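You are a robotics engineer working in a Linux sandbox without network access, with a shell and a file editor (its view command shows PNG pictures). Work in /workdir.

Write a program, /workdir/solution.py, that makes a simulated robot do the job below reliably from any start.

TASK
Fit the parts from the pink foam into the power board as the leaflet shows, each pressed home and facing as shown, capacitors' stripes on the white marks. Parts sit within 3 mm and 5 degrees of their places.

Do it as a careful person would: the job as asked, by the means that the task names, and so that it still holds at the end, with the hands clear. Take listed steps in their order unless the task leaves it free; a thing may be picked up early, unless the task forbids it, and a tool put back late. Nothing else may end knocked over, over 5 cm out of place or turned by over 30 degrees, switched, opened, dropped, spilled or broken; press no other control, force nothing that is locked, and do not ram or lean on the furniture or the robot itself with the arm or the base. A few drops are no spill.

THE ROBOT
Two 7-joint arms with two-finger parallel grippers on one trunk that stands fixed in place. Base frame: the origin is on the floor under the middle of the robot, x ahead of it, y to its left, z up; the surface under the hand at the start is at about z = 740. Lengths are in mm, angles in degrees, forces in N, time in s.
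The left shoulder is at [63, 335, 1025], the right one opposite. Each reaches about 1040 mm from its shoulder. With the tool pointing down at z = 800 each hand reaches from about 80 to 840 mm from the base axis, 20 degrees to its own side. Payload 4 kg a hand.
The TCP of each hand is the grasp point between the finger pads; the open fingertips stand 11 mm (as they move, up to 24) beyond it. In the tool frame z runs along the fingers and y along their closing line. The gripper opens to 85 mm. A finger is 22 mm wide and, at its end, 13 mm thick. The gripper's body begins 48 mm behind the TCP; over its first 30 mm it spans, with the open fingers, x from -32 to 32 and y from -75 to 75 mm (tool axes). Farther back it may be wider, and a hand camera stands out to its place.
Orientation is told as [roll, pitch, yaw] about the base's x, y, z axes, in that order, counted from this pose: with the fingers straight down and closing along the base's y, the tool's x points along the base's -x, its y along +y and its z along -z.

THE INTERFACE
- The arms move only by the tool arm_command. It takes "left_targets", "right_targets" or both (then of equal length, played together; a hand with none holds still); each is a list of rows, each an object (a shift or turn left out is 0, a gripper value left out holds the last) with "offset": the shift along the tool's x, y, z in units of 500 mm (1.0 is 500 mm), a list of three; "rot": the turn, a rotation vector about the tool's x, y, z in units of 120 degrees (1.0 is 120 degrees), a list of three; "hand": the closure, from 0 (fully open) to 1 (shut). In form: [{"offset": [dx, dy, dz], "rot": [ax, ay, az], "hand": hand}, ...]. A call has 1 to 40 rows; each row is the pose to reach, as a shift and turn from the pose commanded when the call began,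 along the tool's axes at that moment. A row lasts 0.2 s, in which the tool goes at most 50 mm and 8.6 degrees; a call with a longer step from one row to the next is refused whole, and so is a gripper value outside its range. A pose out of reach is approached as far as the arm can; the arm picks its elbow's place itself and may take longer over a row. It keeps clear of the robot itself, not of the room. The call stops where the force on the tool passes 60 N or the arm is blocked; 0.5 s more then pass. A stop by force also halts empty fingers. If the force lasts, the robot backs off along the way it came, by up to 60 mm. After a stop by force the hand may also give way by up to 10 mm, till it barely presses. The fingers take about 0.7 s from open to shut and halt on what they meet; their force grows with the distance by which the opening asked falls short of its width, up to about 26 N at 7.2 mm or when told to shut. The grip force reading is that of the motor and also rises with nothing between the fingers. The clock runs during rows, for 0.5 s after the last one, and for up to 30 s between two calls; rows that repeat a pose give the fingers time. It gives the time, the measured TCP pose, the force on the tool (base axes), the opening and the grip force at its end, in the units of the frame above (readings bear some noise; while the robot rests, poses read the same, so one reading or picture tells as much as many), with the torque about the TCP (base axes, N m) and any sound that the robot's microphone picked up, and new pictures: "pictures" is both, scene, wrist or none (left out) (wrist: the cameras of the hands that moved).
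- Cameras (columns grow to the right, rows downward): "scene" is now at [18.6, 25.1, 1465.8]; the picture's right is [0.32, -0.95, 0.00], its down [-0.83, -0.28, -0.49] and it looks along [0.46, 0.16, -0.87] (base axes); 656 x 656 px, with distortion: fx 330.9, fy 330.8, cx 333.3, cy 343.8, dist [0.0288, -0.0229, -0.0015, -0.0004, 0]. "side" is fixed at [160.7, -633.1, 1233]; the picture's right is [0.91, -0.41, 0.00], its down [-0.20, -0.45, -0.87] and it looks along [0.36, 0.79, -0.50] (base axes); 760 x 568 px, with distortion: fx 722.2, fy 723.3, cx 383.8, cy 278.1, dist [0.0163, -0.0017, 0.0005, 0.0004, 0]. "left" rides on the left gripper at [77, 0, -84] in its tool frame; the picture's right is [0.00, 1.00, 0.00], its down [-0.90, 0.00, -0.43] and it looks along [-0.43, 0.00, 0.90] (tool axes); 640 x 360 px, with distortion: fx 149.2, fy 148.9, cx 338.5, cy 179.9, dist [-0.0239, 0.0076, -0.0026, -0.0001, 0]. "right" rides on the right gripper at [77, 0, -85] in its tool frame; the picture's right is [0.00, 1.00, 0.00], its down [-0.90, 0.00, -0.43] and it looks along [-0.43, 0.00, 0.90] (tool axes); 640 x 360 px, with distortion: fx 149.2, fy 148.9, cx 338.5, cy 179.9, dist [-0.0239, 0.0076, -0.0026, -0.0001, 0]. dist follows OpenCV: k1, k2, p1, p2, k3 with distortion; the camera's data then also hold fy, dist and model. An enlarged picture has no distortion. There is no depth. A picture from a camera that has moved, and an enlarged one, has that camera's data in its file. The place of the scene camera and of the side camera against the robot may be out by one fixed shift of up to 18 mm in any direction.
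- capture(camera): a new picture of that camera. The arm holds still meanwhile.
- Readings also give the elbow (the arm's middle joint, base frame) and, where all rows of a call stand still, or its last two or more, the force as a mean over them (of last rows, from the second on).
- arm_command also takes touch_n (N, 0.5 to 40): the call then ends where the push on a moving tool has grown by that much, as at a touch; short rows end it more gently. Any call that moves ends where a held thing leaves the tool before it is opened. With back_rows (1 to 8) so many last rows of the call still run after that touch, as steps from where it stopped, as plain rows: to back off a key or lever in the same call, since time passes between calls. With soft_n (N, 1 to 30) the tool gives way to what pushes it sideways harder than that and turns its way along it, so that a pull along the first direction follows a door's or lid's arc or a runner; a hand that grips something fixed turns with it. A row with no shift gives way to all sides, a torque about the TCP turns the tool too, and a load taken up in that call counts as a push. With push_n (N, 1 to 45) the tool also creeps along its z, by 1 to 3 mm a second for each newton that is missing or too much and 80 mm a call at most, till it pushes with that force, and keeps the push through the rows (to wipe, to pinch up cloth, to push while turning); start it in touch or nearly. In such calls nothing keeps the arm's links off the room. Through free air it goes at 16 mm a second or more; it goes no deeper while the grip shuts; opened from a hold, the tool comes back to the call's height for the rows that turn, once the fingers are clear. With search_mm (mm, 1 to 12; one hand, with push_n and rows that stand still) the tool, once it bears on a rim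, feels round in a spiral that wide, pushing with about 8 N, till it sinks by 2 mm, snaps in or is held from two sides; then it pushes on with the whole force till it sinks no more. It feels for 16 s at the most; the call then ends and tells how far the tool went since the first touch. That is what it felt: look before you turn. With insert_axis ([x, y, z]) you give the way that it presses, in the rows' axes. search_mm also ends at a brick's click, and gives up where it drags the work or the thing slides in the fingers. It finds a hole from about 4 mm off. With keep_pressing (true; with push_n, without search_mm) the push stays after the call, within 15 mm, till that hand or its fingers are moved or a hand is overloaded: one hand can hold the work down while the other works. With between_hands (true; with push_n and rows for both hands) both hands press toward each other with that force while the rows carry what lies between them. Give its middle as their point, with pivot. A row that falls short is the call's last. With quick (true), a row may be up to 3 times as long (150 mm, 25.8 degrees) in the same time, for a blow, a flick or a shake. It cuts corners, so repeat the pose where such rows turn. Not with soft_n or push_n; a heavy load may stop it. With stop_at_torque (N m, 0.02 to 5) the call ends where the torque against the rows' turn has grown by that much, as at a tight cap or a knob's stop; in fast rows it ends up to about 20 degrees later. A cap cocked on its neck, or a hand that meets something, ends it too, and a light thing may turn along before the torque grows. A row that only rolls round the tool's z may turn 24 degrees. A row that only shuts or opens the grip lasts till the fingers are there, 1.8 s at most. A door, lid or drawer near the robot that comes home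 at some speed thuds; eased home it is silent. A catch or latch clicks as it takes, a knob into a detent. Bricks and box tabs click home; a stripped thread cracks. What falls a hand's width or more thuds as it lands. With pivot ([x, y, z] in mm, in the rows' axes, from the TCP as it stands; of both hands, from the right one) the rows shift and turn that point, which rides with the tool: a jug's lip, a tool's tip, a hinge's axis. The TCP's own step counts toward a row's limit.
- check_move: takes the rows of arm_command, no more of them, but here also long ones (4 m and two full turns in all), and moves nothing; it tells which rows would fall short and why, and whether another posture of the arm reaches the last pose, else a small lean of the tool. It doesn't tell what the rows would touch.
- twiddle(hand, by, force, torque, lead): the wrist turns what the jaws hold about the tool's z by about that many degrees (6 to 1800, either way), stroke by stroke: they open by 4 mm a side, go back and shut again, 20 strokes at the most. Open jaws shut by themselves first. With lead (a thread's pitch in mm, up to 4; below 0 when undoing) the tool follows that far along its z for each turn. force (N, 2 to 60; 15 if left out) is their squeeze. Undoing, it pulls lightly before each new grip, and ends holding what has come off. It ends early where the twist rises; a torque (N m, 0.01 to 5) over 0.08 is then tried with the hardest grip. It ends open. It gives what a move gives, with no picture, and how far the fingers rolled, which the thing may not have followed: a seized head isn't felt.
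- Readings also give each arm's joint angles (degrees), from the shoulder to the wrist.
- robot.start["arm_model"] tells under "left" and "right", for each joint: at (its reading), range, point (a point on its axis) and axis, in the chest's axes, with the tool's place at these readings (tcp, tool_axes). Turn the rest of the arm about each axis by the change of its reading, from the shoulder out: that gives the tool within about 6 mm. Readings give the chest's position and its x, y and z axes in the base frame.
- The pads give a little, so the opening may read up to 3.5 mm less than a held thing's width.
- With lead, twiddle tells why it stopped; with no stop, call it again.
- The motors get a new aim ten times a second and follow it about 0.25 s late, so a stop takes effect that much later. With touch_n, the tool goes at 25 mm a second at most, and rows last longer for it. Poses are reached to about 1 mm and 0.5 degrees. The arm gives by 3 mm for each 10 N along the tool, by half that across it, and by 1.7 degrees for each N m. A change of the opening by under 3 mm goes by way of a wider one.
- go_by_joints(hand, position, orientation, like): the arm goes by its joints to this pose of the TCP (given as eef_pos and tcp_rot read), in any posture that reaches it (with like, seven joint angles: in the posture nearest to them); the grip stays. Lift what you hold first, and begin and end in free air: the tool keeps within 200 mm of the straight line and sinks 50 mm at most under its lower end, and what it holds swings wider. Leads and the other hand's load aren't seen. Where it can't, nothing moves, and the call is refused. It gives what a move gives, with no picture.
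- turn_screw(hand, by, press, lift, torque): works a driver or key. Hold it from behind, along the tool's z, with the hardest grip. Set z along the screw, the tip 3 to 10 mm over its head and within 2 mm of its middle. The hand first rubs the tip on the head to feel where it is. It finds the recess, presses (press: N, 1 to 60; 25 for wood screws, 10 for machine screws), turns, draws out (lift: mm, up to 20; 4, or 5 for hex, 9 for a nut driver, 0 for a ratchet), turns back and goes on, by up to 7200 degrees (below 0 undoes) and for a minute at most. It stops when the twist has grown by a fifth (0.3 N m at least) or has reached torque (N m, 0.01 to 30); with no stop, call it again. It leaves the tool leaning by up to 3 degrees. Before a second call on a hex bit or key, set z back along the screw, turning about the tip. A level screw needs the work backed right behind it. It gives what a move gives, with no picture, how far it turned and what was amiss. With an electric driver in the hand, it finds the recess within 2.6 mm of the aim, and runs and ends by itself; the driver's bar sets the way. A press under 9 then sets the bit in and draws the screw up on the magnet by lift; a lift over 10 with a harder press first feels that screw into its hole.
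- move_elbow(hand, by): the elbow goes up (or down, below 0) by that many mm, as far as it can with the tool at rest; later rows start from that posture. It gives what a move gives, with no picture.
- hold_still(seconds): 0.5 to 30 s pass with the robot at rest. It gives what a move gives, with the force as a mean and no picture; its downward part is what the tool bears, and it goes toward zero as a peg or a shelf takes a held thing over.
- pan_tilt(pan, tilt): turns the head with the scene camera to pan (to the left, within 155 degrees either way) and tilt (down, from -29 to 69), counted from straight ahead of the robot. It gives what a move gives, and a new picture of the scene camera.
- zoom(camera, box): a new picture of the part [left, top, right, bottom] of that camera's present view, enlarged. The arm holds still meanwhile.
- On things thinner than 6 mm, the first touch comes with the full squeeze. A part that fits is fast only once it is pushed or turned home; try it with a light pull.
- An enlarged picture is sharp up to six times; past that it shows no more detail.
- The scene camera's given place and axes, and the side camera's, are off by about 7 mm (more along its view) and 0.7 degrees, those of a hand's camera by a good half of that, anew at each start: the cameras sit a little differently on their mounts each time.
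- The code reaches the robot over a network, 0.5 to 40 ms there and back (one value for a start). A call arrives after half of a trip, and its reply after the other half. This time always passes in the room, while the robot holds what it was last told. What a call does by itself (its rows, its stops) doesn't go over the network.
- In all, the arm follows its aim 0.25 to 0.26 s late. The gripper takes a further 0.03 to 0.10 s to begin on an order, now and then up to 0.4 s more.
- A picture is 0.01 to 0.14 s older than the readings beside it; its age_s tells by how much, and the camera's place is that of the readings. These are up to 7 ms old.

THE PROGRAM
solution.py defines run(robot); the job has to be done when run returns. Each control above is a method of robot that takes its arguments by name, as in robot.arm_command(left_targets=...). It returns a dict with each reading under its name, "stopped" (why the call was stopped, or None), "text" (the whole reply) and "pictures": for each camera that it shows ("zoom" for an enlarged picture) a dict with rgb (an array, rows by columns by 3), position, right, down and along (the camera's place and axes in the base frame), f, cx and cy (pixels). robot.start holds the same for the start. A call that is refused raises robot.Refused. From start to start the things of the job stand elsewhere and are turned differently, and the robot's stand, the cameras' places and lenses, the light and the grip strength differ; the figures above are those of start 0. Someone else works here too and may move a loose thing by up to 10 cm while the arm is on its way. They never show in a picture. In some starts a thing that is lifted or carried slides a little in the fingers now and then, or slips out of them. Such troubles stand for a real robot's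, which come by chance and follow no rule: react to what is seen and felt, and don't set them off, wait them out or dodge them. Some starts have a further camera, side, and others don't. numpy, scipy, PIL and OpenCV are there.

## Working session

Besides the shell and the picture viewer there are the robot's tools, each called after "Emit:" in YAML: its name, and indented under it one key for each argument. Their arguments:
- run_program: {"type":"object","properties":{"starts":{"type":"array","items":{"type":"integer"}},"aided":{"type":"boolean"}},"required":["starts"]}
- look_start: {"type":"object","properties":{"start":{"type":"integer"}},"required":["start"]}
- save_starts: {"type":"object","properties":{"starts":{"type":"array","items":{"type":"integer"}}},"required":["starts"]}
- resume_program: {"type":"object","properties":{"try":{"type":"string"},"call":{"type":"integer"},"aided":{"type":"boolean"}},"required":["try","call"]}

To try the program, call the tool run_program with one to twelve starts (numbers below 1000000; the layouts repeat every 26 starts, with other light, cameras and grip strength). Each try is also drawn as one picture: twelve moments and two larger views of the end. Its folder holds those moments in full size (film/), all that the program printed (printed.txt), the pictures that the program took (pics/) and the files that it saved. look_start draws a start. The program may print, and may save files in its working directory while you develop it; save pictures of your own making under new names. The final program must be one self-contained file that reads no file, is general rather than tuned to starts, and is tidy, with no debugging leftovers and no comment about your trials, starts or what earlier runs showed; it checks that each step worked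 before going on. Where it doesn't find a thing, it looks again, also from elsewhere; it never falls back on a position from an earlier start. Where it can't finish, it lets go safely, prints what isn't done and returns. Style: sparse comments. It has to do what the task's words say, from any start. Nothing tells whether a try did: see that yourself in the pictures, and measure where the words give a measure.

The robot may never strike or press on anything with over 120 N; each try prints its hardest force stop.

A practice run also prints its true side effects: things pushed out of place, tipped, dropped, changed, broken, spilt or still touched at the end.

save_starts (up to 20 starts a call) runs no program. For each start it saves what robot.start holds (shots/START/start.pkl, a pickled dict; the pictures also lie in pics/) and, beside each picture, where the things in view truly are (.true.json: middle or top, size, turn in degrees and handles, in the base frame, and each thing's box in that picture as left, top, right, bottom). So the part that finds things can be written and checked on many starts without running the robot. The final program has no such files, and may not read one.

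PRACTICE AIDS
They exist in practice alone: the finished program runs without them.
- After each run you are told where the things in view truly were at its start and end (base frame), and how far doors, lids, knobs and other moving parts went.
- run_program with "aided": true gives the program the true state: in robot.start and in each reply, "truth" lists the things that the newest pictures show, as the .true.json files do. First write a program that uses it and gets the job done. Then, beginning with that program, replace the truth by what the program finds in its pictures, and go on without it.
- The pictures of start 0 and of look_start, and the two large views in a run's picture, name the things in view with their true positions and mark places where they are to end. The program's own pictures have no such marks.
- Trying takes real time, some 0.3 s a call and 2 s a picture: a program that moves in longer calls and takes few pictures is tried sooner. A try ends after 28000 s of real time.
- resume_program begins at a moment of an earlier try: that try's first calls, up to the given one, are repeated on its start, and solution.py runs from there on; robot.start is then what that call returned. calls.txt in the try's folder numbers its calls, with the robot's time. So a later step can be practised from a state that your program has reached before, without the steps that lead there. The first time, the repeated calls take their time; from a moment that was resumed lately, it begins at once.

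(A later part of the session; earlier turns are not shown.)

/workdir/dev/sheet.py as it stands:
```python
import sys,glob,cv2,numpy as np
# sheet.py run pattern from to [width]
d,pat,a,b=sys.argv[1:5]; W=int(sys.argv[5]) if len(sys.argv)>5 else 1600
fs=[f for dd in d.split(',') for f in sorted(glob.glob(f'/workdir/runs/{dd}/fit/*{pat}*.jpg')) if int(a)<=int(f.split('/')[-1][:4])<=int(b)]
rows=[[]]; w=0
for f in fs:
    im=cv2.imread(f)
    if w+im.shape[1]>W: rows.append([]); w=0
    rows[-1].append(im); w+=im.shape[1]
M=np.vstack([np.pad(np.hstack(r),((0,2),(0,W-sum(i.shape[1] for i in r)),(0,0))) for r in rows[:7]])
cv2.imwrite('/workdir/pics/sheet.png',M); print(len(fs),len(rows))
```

```bash
cd /workdir; cat > dev/lg <<'E'
#!/bin/bash
# lg run from to [width]
awk -v a=$2 -v b=$3 '/^#/{n=substr($1,2)+0} n>=a&&n<=b' /workdir/runs/$1/log.txt | grep -v ' zoom t=' | sed 's/ rt=[0-9]*//; s/arm_ //; s/  */ /g; s/\[ /[/g; s/, / /g' | cut -c1-${4:-230}
E
chmod +x dev/lg; dev/lg 016_start20 72 95; echo; dev/lg 016_start13 150 180
```

```text
>> fit inspect AC score 0.52 margin 0.05 mid [512.4 -324.3 746.3] z [-6.6 7.4 1.1] d [-0.1 0.1 -0.1] [0.7 -3.4 179.8] cpu 0.4
>> plan AC NONE
>> plan C1 move right cost 4.7 tilt 43 w 29.6/40 at [511.1 -281.1 792.5]
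#73 t=131.5 R4 [428.5 -306.4 848.4] [0.0 0.0 -119.9] F[-0.7 -0.2 -0.1] w60.1 q[-2 25 -7 117 5 38 52] 
#75 t=133.1 R5 [558.8 -379.2 850.0] [-0.2 0.0 -120.0] F[-0.7 -0.7 0.9] w60.1 q[-9 38 -5 91 4 51 62] 
#77 t=134.5 R4 [527.0 -289.5 844.7] [0.0 0.0 -120.0] F[0.4 -0.3 0.8] w60.1 q[1 35 -5 98 4 47 51] 
>> fit inspect C1 score 0.41 margin 0.05 mid [525. -291.8 774.1] z [0.2 -0.2 10. ] d [0.1 0. 0.1] [0.4 -0.2 1.3] cpu 1.7
>> plan C1 move right cost 4.7 tilt 44 w 29.6/40 at [510. -282.4 792.7]
#79 t=141.1 R14 [483.7 -265.3 824.7] [0.3 -43.6 -32.4] F[0.2 -0.4 -0.5] w40.3 q[48 38 16 135 106 32 8] 
>> fit pick C1 score 0.30 d [0.2 -0. -0.4] [-1.3 -1.7 -0.4]
#81 t=142.0 R1 [493.9 -273.1 811.2] [0.2 -43.6 -32.4] F[-0.1 0.0 -0.9] w40.0 q[45 40 15 134 111 32 4] 
#82 t=142.8 R1 [494.7 -271.4 812.4] [0.4 -43.6 -32.5] F[0.5 -0.2 -0.2] w40.4 q[45 40 15 134 110 32 4] 
#83 t=143.5 R1 [494.2 -272.7 812.4] [0.3 -43.6 -32.4] F[-1.2 -0.8 -0.3] w40.4 q[45 40 15 134 111 32 4] 
#84 t=146.0 R10 [509.6 -281.9 792.8] [0.3 -43.6 -32.5] F[0.0 0.2 0.3] w40.2 q[40 44 13 132 117 34 0] {'touch_n': 5}
>> creep pick short 0.5 err [-0.4 0.5 0.1]
#85 t=146.9 R1 [509.6 -281.9 793.0] [0.3 -43.6 -32.5] F[-0.16 -0.12 0.13] w29.9 q[41 44 13 132 117 34 0] 
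#86 t=147.8 R2 [509.3 -283.0 802.8] [0.2 -43.7 -32.4] F[-0.1 0.2 -1.2] w29.9 q[41 42 14 133 115 32 2] 
#87 t=148.5 R1 [509.7 -283.4 827.7] [0.3 -43.5 -32.5] F[0.6 -0.3 -1.0] w29.9 q[43 38 17 132 109 30 10] 
>> held right w 29.9 at [13.8 0. 40.4] z [-7.1 -0. -7.1]
#88 t=154.0 R18 [399.7 -116.8 832.1] [0.0 44.9 -32.2] F[0.8 -0.1 0.4] w29.9 q[-14 62 -46 87 4 72 122] heard: thud thud
#89 t=154.7 R1 [400.0 -117.3 804.7] [0.0 45.2 -32.1] F[1.5 -3.2 20.7] w29.9 q[-14 64 -45 87 6 70 123] 
>> TROUBLE in put_down Trouble the right arm was held up: None
>> PRINT trying again: the right arm was held up: None
#90 t=155.4 L1 [477.7 561.5 971.3] [-0.1 0.1 155.9] F[-0.07 0.18 0.0] w85.1 q[-17 27 19 87 -9 68 61] 
#91 t=157.8 R1 [425.5 -134.3 828.7] [-0.1 44.9 -32.2] F[-0.1 -1.1 -0.4] w29.9 q[-15 63 -46 82 5 76 124] {'touch_n': 25}
#92 t=158.9 R2 [398.6 -117.4 823.0] [0.0 44.9 -32.2] F[0.7 0.7 -0.2] w29.9 q[-14 62 -46 87 5 71 122] 
>> TROUBLE in put_down Trouble the right arm was held up: None
>> PRINT trying again: the right arm was held up: None
#93 t=159.7 L1 [477.9 561.5 971.2] [-0.1 0.1 155.9] F[0.14 0.1 0.03] w85.1 q[-17 27 19 87 -9 68 61] 
#94 t=160.7 R2 [399.8 -117.8 831.6] [0.0 44.8 -32.2] F[-0.8 -0.7 -0.1] w29.9 q[-15 62 -46 87 4 72 122] 
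#95 t=161.4 R1 [398.7 -117.4 801.4] [0.0 45.5 -32.0] F[-1.3 -1.8 20.2] w29.9 q[-14 65 -45 87 6 70 123] 

#150 t=206.2 L4 [530.2 -101.3 833.2] [-0.1 -0.2 -59.2] F[-0.1 -0.3 -0.4] w59.8 q[61 61 48 58 -42 76 -141] 
#152 move t=208.0 L0 [530.7 -101.0 832.8] [-0.1 -0.1 -59.1] F[-0.4 -0.5 1.2] w59.8 q[50 56 17 57 -16 69 -155] left hand out of reach approached as far as the arm can: row 1
>> fit inspect DC score 0.44 margin 0.02 mid [527.9 -98.9 759.1] z [-0.2 0.9 10. ] d [0. 0. -0.1] [-0.8 -1.7 179.5] cpu 0.5
>> plan DC fit left cost 0.6 tilt 5 w 22.0/32 at [527.5 -96.7 782.8]
#153 t=210.7 L2 [529.2 -94.2 829.3] [-1.7 -5.3 -61.1] F[-0.3 -0.6 0.1] w32.0 q[47 52 15 66 -18 59 -149] 
>> fit pick DC score 0.55 d [-0.4 0.2 0.9] [1.2 2.6 0.3]
#155 t=211.6 L1 [528.9 -98.5 797.2] [-1.7 -5.2 -61.2] F[0.2 -0.4 0.0] w32.0 q[47 55 14 67 -18 56 -148] 
#156 t=212.4 L1 [526.5 -95.2 794.7] [-1.8 -5.2 -61.1] F[-0.1 0.4 -0.3] w32.0 q[47 55 14 68 -19 55 -148] 
#157 t=213.1 L1 [525.7 -95.2 795.1] [-1.7 -5.3 -61.2] F[-0.3 -0.7 -0.8] w32.0 q[47 54 14 68 -19 55 -148] 
#158 t=213.8 L1 [527.3 -94.7 793.1] [-1.7 -5.2 -61.1] F[0.1 -0.1 -0.2] w32.0 q[47 55 14 68 -19 55 -148] 
#159 t=215.1 L4 [526.9 -97.0 781.4] [-1.7 -5.2 -61.1] F[-0.3 -0.1 0.2] w32.0 q[47 56 14 68 -19 54 -148] {'touch_n': 5}
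>> creep pick short -1.4 err [-0.6 -0.3 -1.4]
#160 t=215.8 L1 [527.5 -96.8 783.1] [-1.7 -5.2 -61.1] F[-0.6 -1.1 -0.3] w32.0 q[47 56 14 68 -19 54 -148] 
#161 t=217.0 L1 [527.6 -96.9 783.7] [-1.8 -5.2 -61.1] F[0.15 -0.07 0.16] w21.9 q[47 56 14 68 -19 54 -148] 
#162 t=219.1 L2 [527.6 -96.8 792.6] [-1.7 -5.2 -61.1] F[-0.5 0.3 -0.4] w0.0 q[47 55 14 68 -19 55 -148] stopped in row 2 (left hand): the held thing left the tool; the commanded pose is now the measured one
>> TROUBLE in pick Lost a part slipped out of the fingers
>> PRINT trying again: a part slipped out of the fingers
#163 t=220.8 L1 [527.7 -96.5 793.6] [-1.7 -5.2 -61.1] F[0.15 -0.02 -0.15] w6.0 q[48 55 14 68 -19 55 -148] 
#164 t=223.1 L2 [526.8 -92.9 837.5] [-1.7 -5.2 -61.1] F[-0.1 -0.3 -0.3] w6.0 q[48 51 15 67 -18 60 -148] {'touch_n': 25}
#165 t=223.8 R1 [478.8 -560.6 972.1] [0.4 -0.3 49.9] F[0.08 -0.17 -0.06] w65.9 q[-12 28 26 86 -13 69 -90] 
#166 t=227.8 L16 [480.4 560.6 968.5] [0.0 0.0 8.2] F[0.6 -0.6 -0.3] w6.0 q[-3 30 42 87 -21 70 -141] 
#167 move t=228.8 L0 [480.4 560.8 968.6] [0.0 0.0 8.2] F[-0.2 -0.2 0.1] w6.0 q[-7 29 35 87 -17 69 -144] left hand out of reach approached as far as the arm can: row 1
#168 t=234.2 R20 [498.5 -415.7 963.9] [-0.4 0.1 -151.1] F[0.5 0.4 0.4] w84.8 q[-20 24 -12 93 5 64 36] 
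#169 t=238.7 R20 [516.5 -278.6 957.3] [0.6 0.0 0.0] F[0.4 0.2 -0.8] w84.8 q[-25 34 -50 90 27 69 150] 
#174 t=241.3 R5 [338.6 -276.5 958.7] [0.5 0.1 -0.1] F[0.0 1.0 0.3] w84.8 q[-47 10 -64 120 10 56 158] 
#179 t=243.5 R7 [339.4 -48.0 962.0] [0.5 0.2 -0.1] F[-0.3 0.0 -0.6] w84.8 q[6 26 -55 101 24 64 111] 
>> TROUBLE in search_again Trouble the right arm was held up: None
>> PRINT trying again: the right arm was held up: None
#180 t=244.4 L1 [480.5 560.5 968.6] [0.0 0.0 8.2] F[-0.07 -0.02 -0.05] w12.1 q[-6 29 35 87 -17 69 -144] 
```

View /workdir/runs/016_start20/film.png

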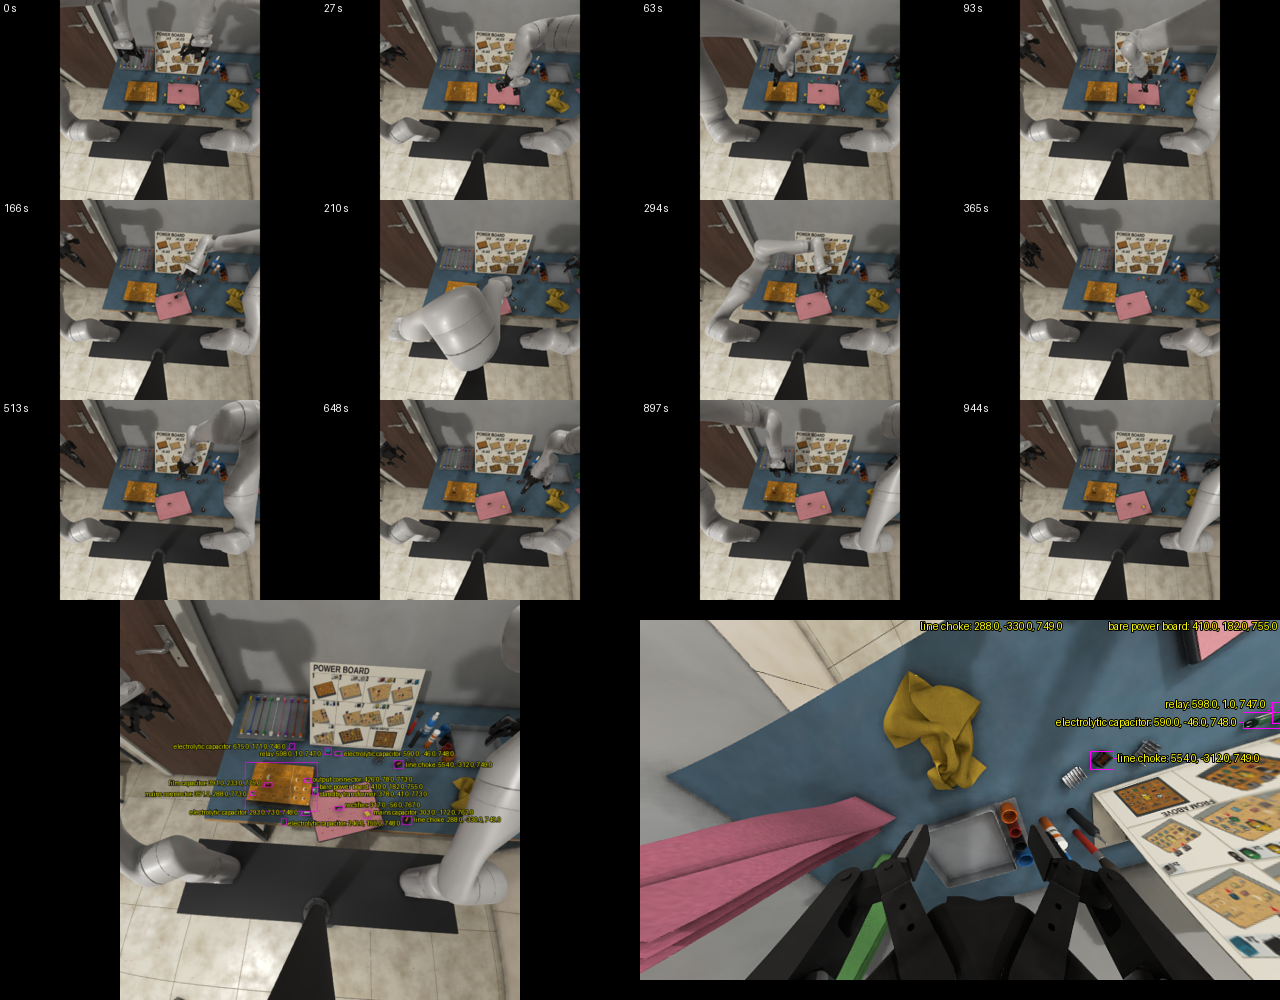

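```bash
cd /workdir; ls runs/016_start20 runs/016_start20/film; grep -n "thud\|heard: [a-z ]*" -o -h runs/016_start*/log.txt | cut -d: -f2- | sort | uniq -c; for s in 1 2 9 10 13 15 16 19 20 21 22 24; do echo "== $s"; grep -E "thud|approached|left the tool|blocked|clear" runs/016_start$s/log.txt | grep -v "^#[0-9]* move" | grep -v '^>>' | sed 's/ rt=[0-9]*//; s/arm_ //; s/  */ /g; s/\[ /[/g; s/, / /g' | cut -c1-220 | head -5; done
```

```text
runs/016_start20:
calls.txt
events.txt
film
film.png
fit
fits.pkl
lens.pkl
log.txt
pics
plans.pkl
printed.txt
recs.pkl
relief_0066.png
relief_0218.png
relief_0464.png
relief_0502.png
relief_0545.png
relief_0587.png
relief_0622.png
solution.py
start.pkl
stock_0066.jpg
stock_0218.jpg
stock_0464.jpg
stock_0502.jpg
stock_0545.jpg
stock_0587.jpg
stock_0622.jpg

runs/016_start20/film:
00_0s.png
01_27s.png
02_63s.png
03_93s.png
04_166s.png
05_210s.png
06_294s.png
07_365s.png
08_513s.png
09_648s.png
10_897s.png
11_944s.png
      2 heard: pop
    118 heard: snap stopped in row 
      3 heard: thud
      5 thud
== 1
== 2
== 9
== 10
#427 t=636.6 L21 [322.0 -202.4 830.0] [-1.5 42.6 -134.7] F[0.7 -0.5 0.7] w11.2 q[92 75 45 38 -5 96 -114] left hand out of reach approached as far as the arm can: row 20 (row 20: the arm would meet the other arm; sh
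#428 t=637.3 L1 [320.2 -203.4 816.4] [-1.6 42.5 -134.8] F[0.4 0.1 -0.6] w11.2 q[92 76 44 38 -6 95 -114] left hand out of reach approached as far as the arm can: row 1 (row 1: the arm would meet the other arm; shor
#430 t=639.3 L2 [320.3 -203.3 816.2] [-1.6 42.5 -134.8] F[0.2 0.6 -0.4] w11.2 q[92 76 44 38 -6 95 -114] left hand out of reach approached as far as the arm can: row 1 (row 1: the arm would meet the other arm; shor
#432 t=641.3 L2 [320.3 -203.3 816.2] [-1.6 42.5 -134.8] F[-0.5 -0.1 -0.2] w11.2 q[92 76 44 38 -6 95 -114] left hand out of reach approached as far as the arm can: row 1 (row 1: the arm would meet the other arm; shor
#434 t=643.2 L2 [320.3 -203.3 816.2] [-1.6 42.5 -134.8] F[0.5 0.1 -0.5] w11.2 q[92 76 44 38 -6 95 -114] left hand out of reach approached as far as the arm can: row 1 (row 1: the arm would meet the other arm; shor
== 13
#162 t=219.1 L2 [527.6 -96.8 792.6] [-1.7 -5.2 -61.1] F[-0.5 0.3 -0.4] w0.0 q[47 55 14 68 -19 55 -148] stopped in row 2 (left hand): the held thing left the tool; the commanded pose is now the measured one
#233 t=308.6 L11 [412.9 -2.9 830.3] [45.2 -15.1 179.9] F[-0.23 -1.38 -0.79] w10.0 q[-6 50 -33 110 -46 32 19] heard: thud thud thud
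== 15
== 16
== 19
#533 t=728.7 R21 [472.0 -82.2 815.4] [-1.6 2.6 10.3] F[0.5 0.3 -0.3] w0.1 q[-4 64 -72 93 62 75 111] stopped in row 1 (right hand): the held thing left the tool; the commanded pose is now the measured one
== 20
#88 t=154.0 R18 [399.7 -116.8 832.1] [0.0 44.9 -32.2] F[0.8 -0.1 0.4] w29.9 q[-14 62 -46 87 4 72 122] heard: thud thud
#178 t=289.4 L1 [396.7 -188.4 792.9] [-0.3 45.0 31.2] F[0.3 -0.3 0.7] w10.1 q[18 84 -67 51 24 75 94] heard: thud thud thud
== 21
== 22
== 24
#1006 t=1418.0 R9 [422.5 -302.2 871.0] [23.1 -42.7 75.4] F[0.2 -8.5 2.8] w67.2 q[-29 43 -8 101 -31 72 -54] stopped in row 9 (left hand): the held thing left the tool; the commanded pose is now the measured one
#1008 t=1424.5 R1 [431.6 -330.5 901.4] [22.3 -42.4 75.3] F[0.6 0.6 -0.1] w73.0 q[-31 41 -7 96 -30 79 -56] {'touch_n': 25} stopped in row 1 (left hand): the held thing left the tool; the commanded pose is now the measured
```

```bash
cd /workdir; for s in 2 19 24 10 13 21; do echo "== $s"; awk '/>> +fit inspect/{ins=$0} /^>> plan/{pl=$0} /held (left|right)/&&prev~/ [LR]1 /&&pp~/ [LR]2 /{ if (ins ~ /z \[[- 0-9.]+ [- 0-9.]+ +(10\.|9\.[5-9]) ?\]/) {print substr(ins,1,90); print pl; print pp; print prev}} /^#/{pp=prev; prev=$0}' runs/016_start$s/log.txt | sed 's/ rt=[0-9]*//; s/arm_ //; s/  */ /g; s/\[ /[/g; s/, / /g; s/ q\[[^]]*\]//' | cut -c1-150; done; grep -h "pop" runs/016_start*/log.txt | cut -c1-200; dev/lg 016_start24 995 1010 200
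```

```text
== 2
>> fit inspect BD score 0.43 margin 0.01 mid [443.5 -95.3 763.2] z [-0. 0.1 10. ] d [-0
>> plan BD fit left cost 0.0 tilt 1 w 6.0/16 at [443.5 -95.1 783.7]
#462 t=602.7 L2 [443.7 -95.1 793.6] [-0.1 -0.2 -90.3] F[-0.6 0.2 -0.7] w5.8 
#463 t=603.4 L1 [442.8 -96.1 819.3] [0.0 -0.2 -90.3] F[-0.4 0.5 -0.5] w5.8 
== 19
== 24
>> fit inspect BD score 0.43 margin 0.03 mid [442.8 -195. 763.8] z [-0. -0.1 10. ] d 
>> plan BD fit left cost 0.0 tilt 1 w 6.0/16 at [442.7 -195.2 784.3]
#507 t=703.1 L2 [442.6 -195.7 793.9] [0.2 0.7 -90.1] F[0.2 -0.9 0.2] w5.9 
#508 t=703.9 L1 [441.6 -195.2 819.0] [0.2 0.8 -90.1] F[-0.9 0.6 -0.6] w5.9 
>> fit inspect LF score 0.50 margin 0.21 mid [354.7 -259. 765.4] z [0.1 0. 10. ] d 
>> plan LF fit left cost 0.0 tilt 1 w 18.0/28 at [354.9 -258.9 788.3]
#1003 t=1410.8 L2 [355.0 -259.4 797.1] [-0.3 -0.1 -98.4] F[0.4 -0.2 -3.5] w18.1 
#1004 t=1411.5 L1 [354.5 -258.1 821.0] [-0.8 -0.1 -98.4] F[0.2 1.4 -3.8] w18.1 
== 10
== 13
>> fit inspect DC score 0.50 margin 0.06 mid [527.2 -98.5 759.7] z [0.3 1.3 9.9] d [0.1 
>> plan DC fit left cost 0.7 tilt 8 w 10.0/20 at [527.9 -95.3 783.5]
#231 t=304.4 L2 [528.2 -95.0 792.9] [6.0 -4.8 -152.0] F[-0.6 -0.3 -2.3] w10.0 
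#232 t=305.3 L1 [528.1 -96.5 818.0] [6.0 -4.9 -151.9] F[0.3 1.6 -2.2] w10.0 
== 21
>> fit inspect CX score 0.09 margin 0.02 mid [384.2 370. 778.7] z [0.3 -0.3 10. ] d [-0
>> plan CX give right cost 2.1 tilt 17 w 11.0/21 at [383.6 364.1 804.6]
#319 t=418.8 R2 [383.6 364.3 814.8] [0.8 17.6 -96.9] F[-0.5 -0.4 1.0] w11.1 heard: pop
#320 t=419.6 R1 [382.3 364.5 838.9] [0.7 17.5 -97.0] F[-0.2 0.3 -1.3] w10.9 
#914 arm_ t=1299.2 rt=2069  L5 [606.4, 442.2, 854.0] [-2.6, 3.1, -98.7] F[0.7, -0.2, 0.2] w12.9 q[ 13  50  44  77 -31  66 -48]  heard: pop
#319 arm_ t=418.8 rt=729  R2 [383.6, 364.3, 814.8] [0.8, 17.6, -96.9] F[-0.5, -0.4, 1.0] w11.1 q[ 49  72 -52  43  50  62   1]  heard: pop
#995 t=1402.7 L21 [355.3 -259.1 833.4] [-0.2 -0.1 -152.6] F[1.2 -0.1 -0.1] w28.5 q[71 60 22 50 -20 74 -81] 
#996 t=1404.8 L8 [355.7 -259.1 832.6] [-0.3 -0.1 -98.4] F[-0.6 0.2 -0.5] w28.5 q[75 61 33 50 -30 76 -131] 
>> fit pick LF score 0.53 d [0.7 -0. -0.1] [0. -1.3 1. ]
#998 t=1405.6 L1 [355.7 -259.3 807.7] [-0.3 -0.2 -98.4] F[0.8 -0.7 0.7] w28.5 q[75 63 33 52 -31 72 -130] 
#999 t=1406.3 L1 [355.1 -258.7 806.9] [-0.3 -0.1 -98.4] F[-0.3 0.2 -0.3] w28.5 q[75 63 33 52 -31 72 -130] 
#1000 t=1408.2 L7 [354.7 -258.7 787.4] [-0.3 -0.1 -98.4] F[-0.5 -0.1 1.0] w28.1 q[75 64 32 53 -31 70 -130] {'touch_n': 5}
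>> creep pick short -0.9 err [-0.2 0.2 -0.9]
#1001 t=1409.0 L1 [354.8 -258.7 787.6] [-0.3 -0.1 -98.4] F[-0.1 -0.7 0.0] w28.1 q[75 64 32 53 -31 70 -130] 
#1002 t=1409.9 L1 [355.7 -259.2 788.3] [-0.1 -0.1 -98.3] F[-0.08 0.0 0.34] w18.1 q[75 64 32 53 -31 70 -130] 
#1003 t=1410.8 L2 [355.0 -259.4 797.1] [-0.3 -0.1 -98.4] F[0.4 -0.2 -3.5] w18.1 q[75 63 32 52 -31 72 -130] 
#1004 t=1411.5 L1 [354.5 -258.1 821.0] [-0.8 -0.1 -98.4] F[0.2 1.4 -3.8] w18.1 q[75 62 32 51 -30 74 -130] 
>> held left w 18.1 at [-0.3 0. 34.7] z [0. -0. -10.]
#1005 t=1415.7 L17 [414.7 -205.3 829.0] [44.7 -15.0 -179.9] F[-0.31 0.06 -1.42] w18.1 q[12 61 -46 90 -14 21 -26] 
#1006 t=1418.0 R9 [422.5 -302.2 871.0] [23.1 -42.7 75.4] F[0.2 -8.5 2.8] w67.2 q[-29 43 -8 101 -31 72 -54] stopped in row 9 (left hand): the held thing left the tool; the commanded pose is now the mea
>> TROUBLE in present Trouble the right arm was held up: stopped in row 9 (left hand): the held thing left the tool; the commanded pose is now the measured one
>> PRINT trying again: the right arm was held up: stopped in row 9 (left hand): the held thing left the tool; the commanded pose is now the measured one
#1007 t=1421.6 R1 [422.9 -302.6 870.2] [22.6 -42.2 75.0] F[1.55 -7.48 1.33] w76.8 q[-29 43 -8 102 -31 72 -55] 
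#1008 t=1424.5 R1 [431.6 -330.5 901.4] [22.3 -42.4 75.3] F[0.6 0.6 -0.1] w73.0 q[-31 41 -7 96 -30 79 -56] {'touch_n': 25} stopped in row 1 (left hand): the held thing left the tool; the commanded pose
>> TROUBLE in let_go Lost a part slipped out of the fingers
>> PRINT trying again: a part slipped out of the fingers
#1009 t=1425.5 L1 [419.3 -179.2 799.4] [41.7 -15.0 -179.0] F[-0.36 0.14 -0.83] w5.9 q[12 62 -43 92 -13 21 -25] 
>> TROUBLE in let_go Trouble the left arm was held up: None
>> PRINT trying again: the left arm was held up: None
#1010 t=1426.4 L1 [419.3 -179.1 799.3] [41.8 -15.0 -179.0] F[-0.48 0.08 -0.41] w11.7 q[12 62 -43 92 -13 21 -25] 
```

```bash
cd /workdir; python3 dev/sheet.py 016_start22,016_start9,016_start21 'CX' 250 415 1800
```

```text
39 9
```

View /workdir/pics/sheet.png

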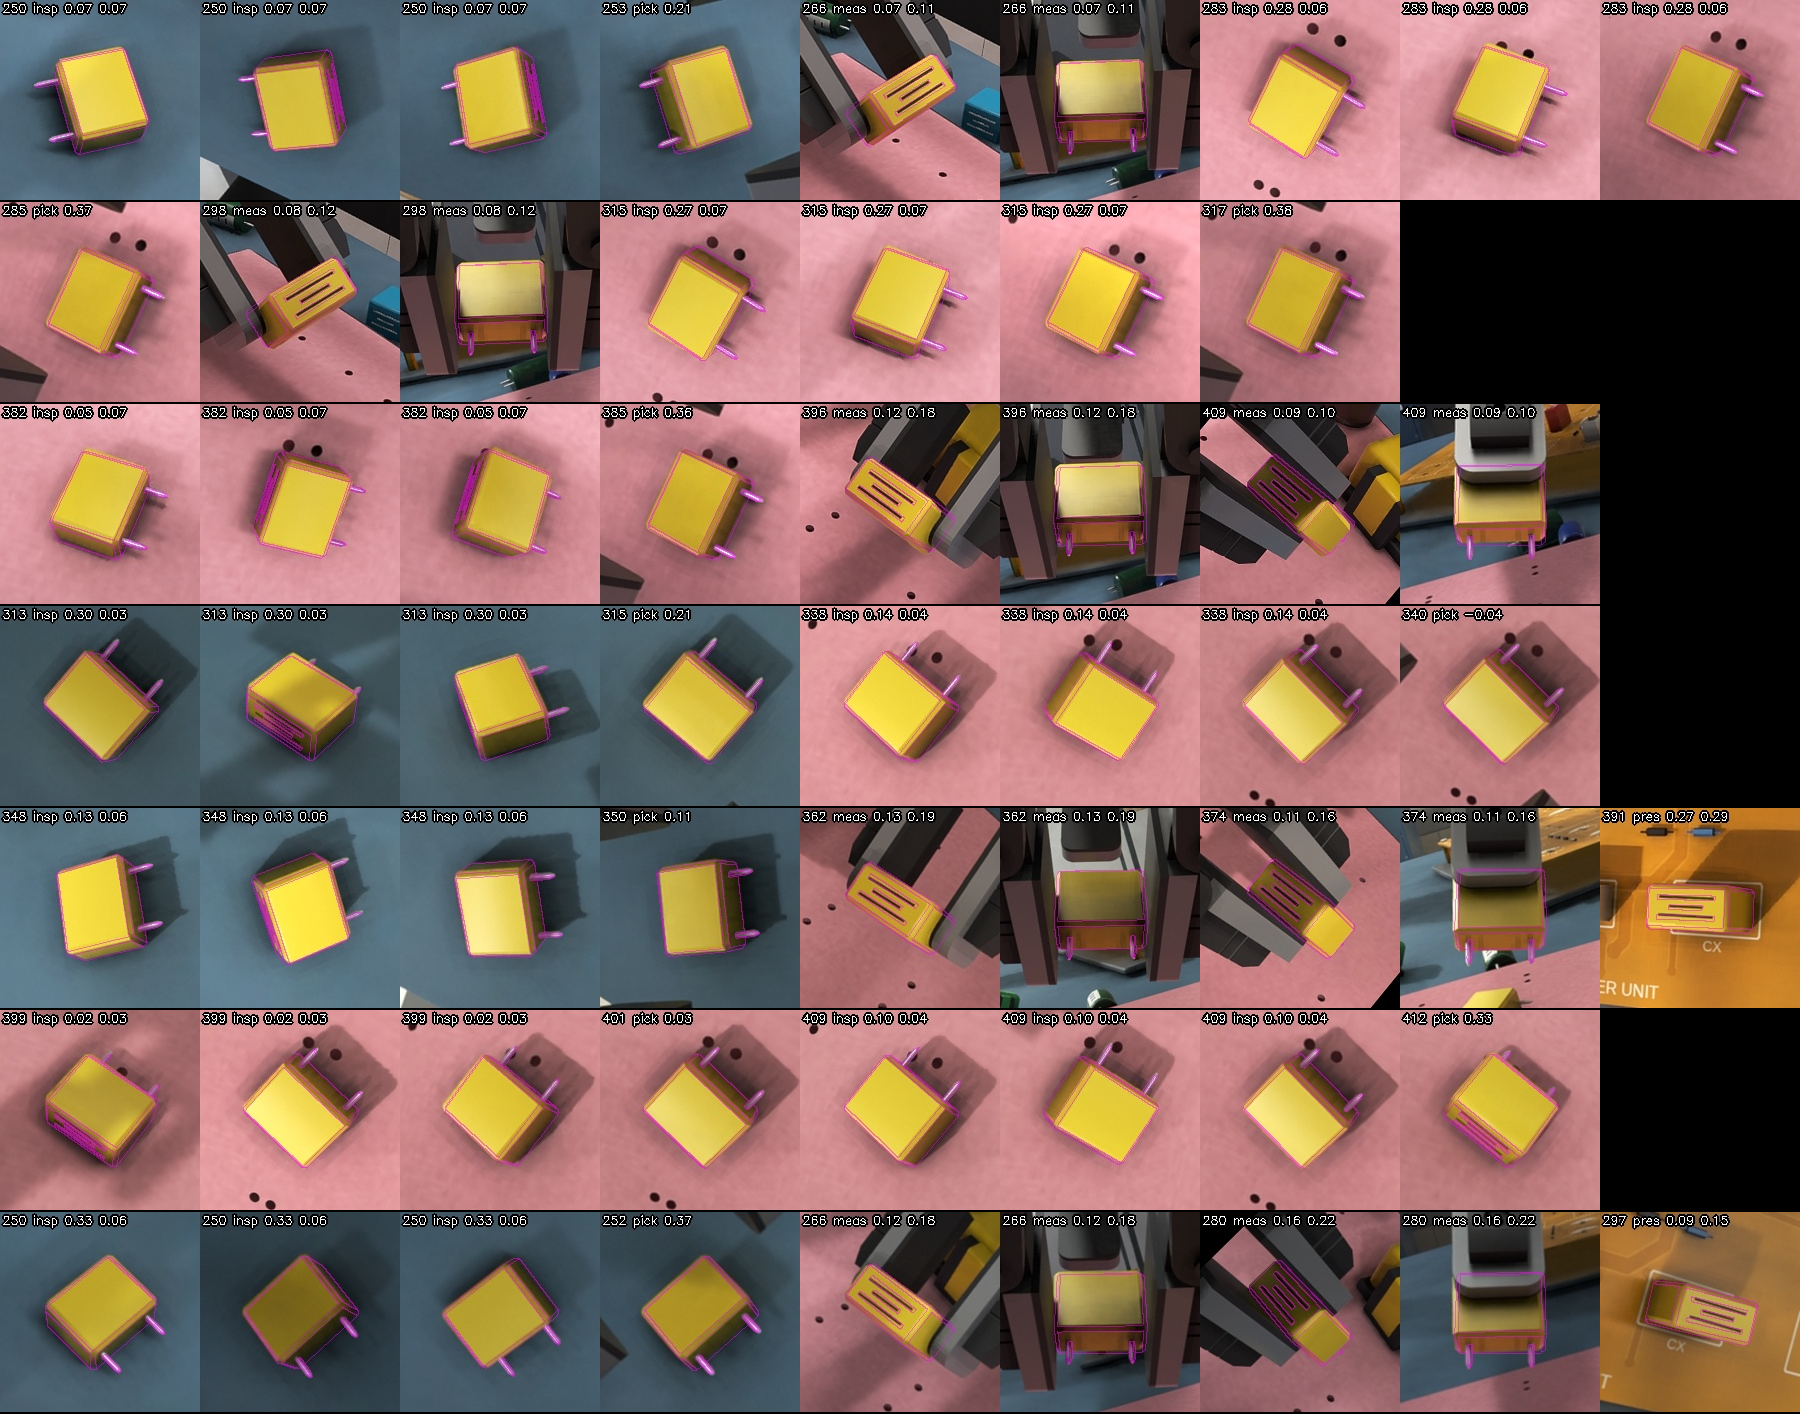

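```bash
cd /workdir; wc -l src/*.py
```

```text
   99 src/a_geom.py
  192 src/b_view.py
  182 src/b_z_models.py
  276 src/c_fit.py
  284 src/c_world.py
  274 src/d_arm.py
  155 src/e_grasp.py
  528 src/f_job.py
 1990 total
```

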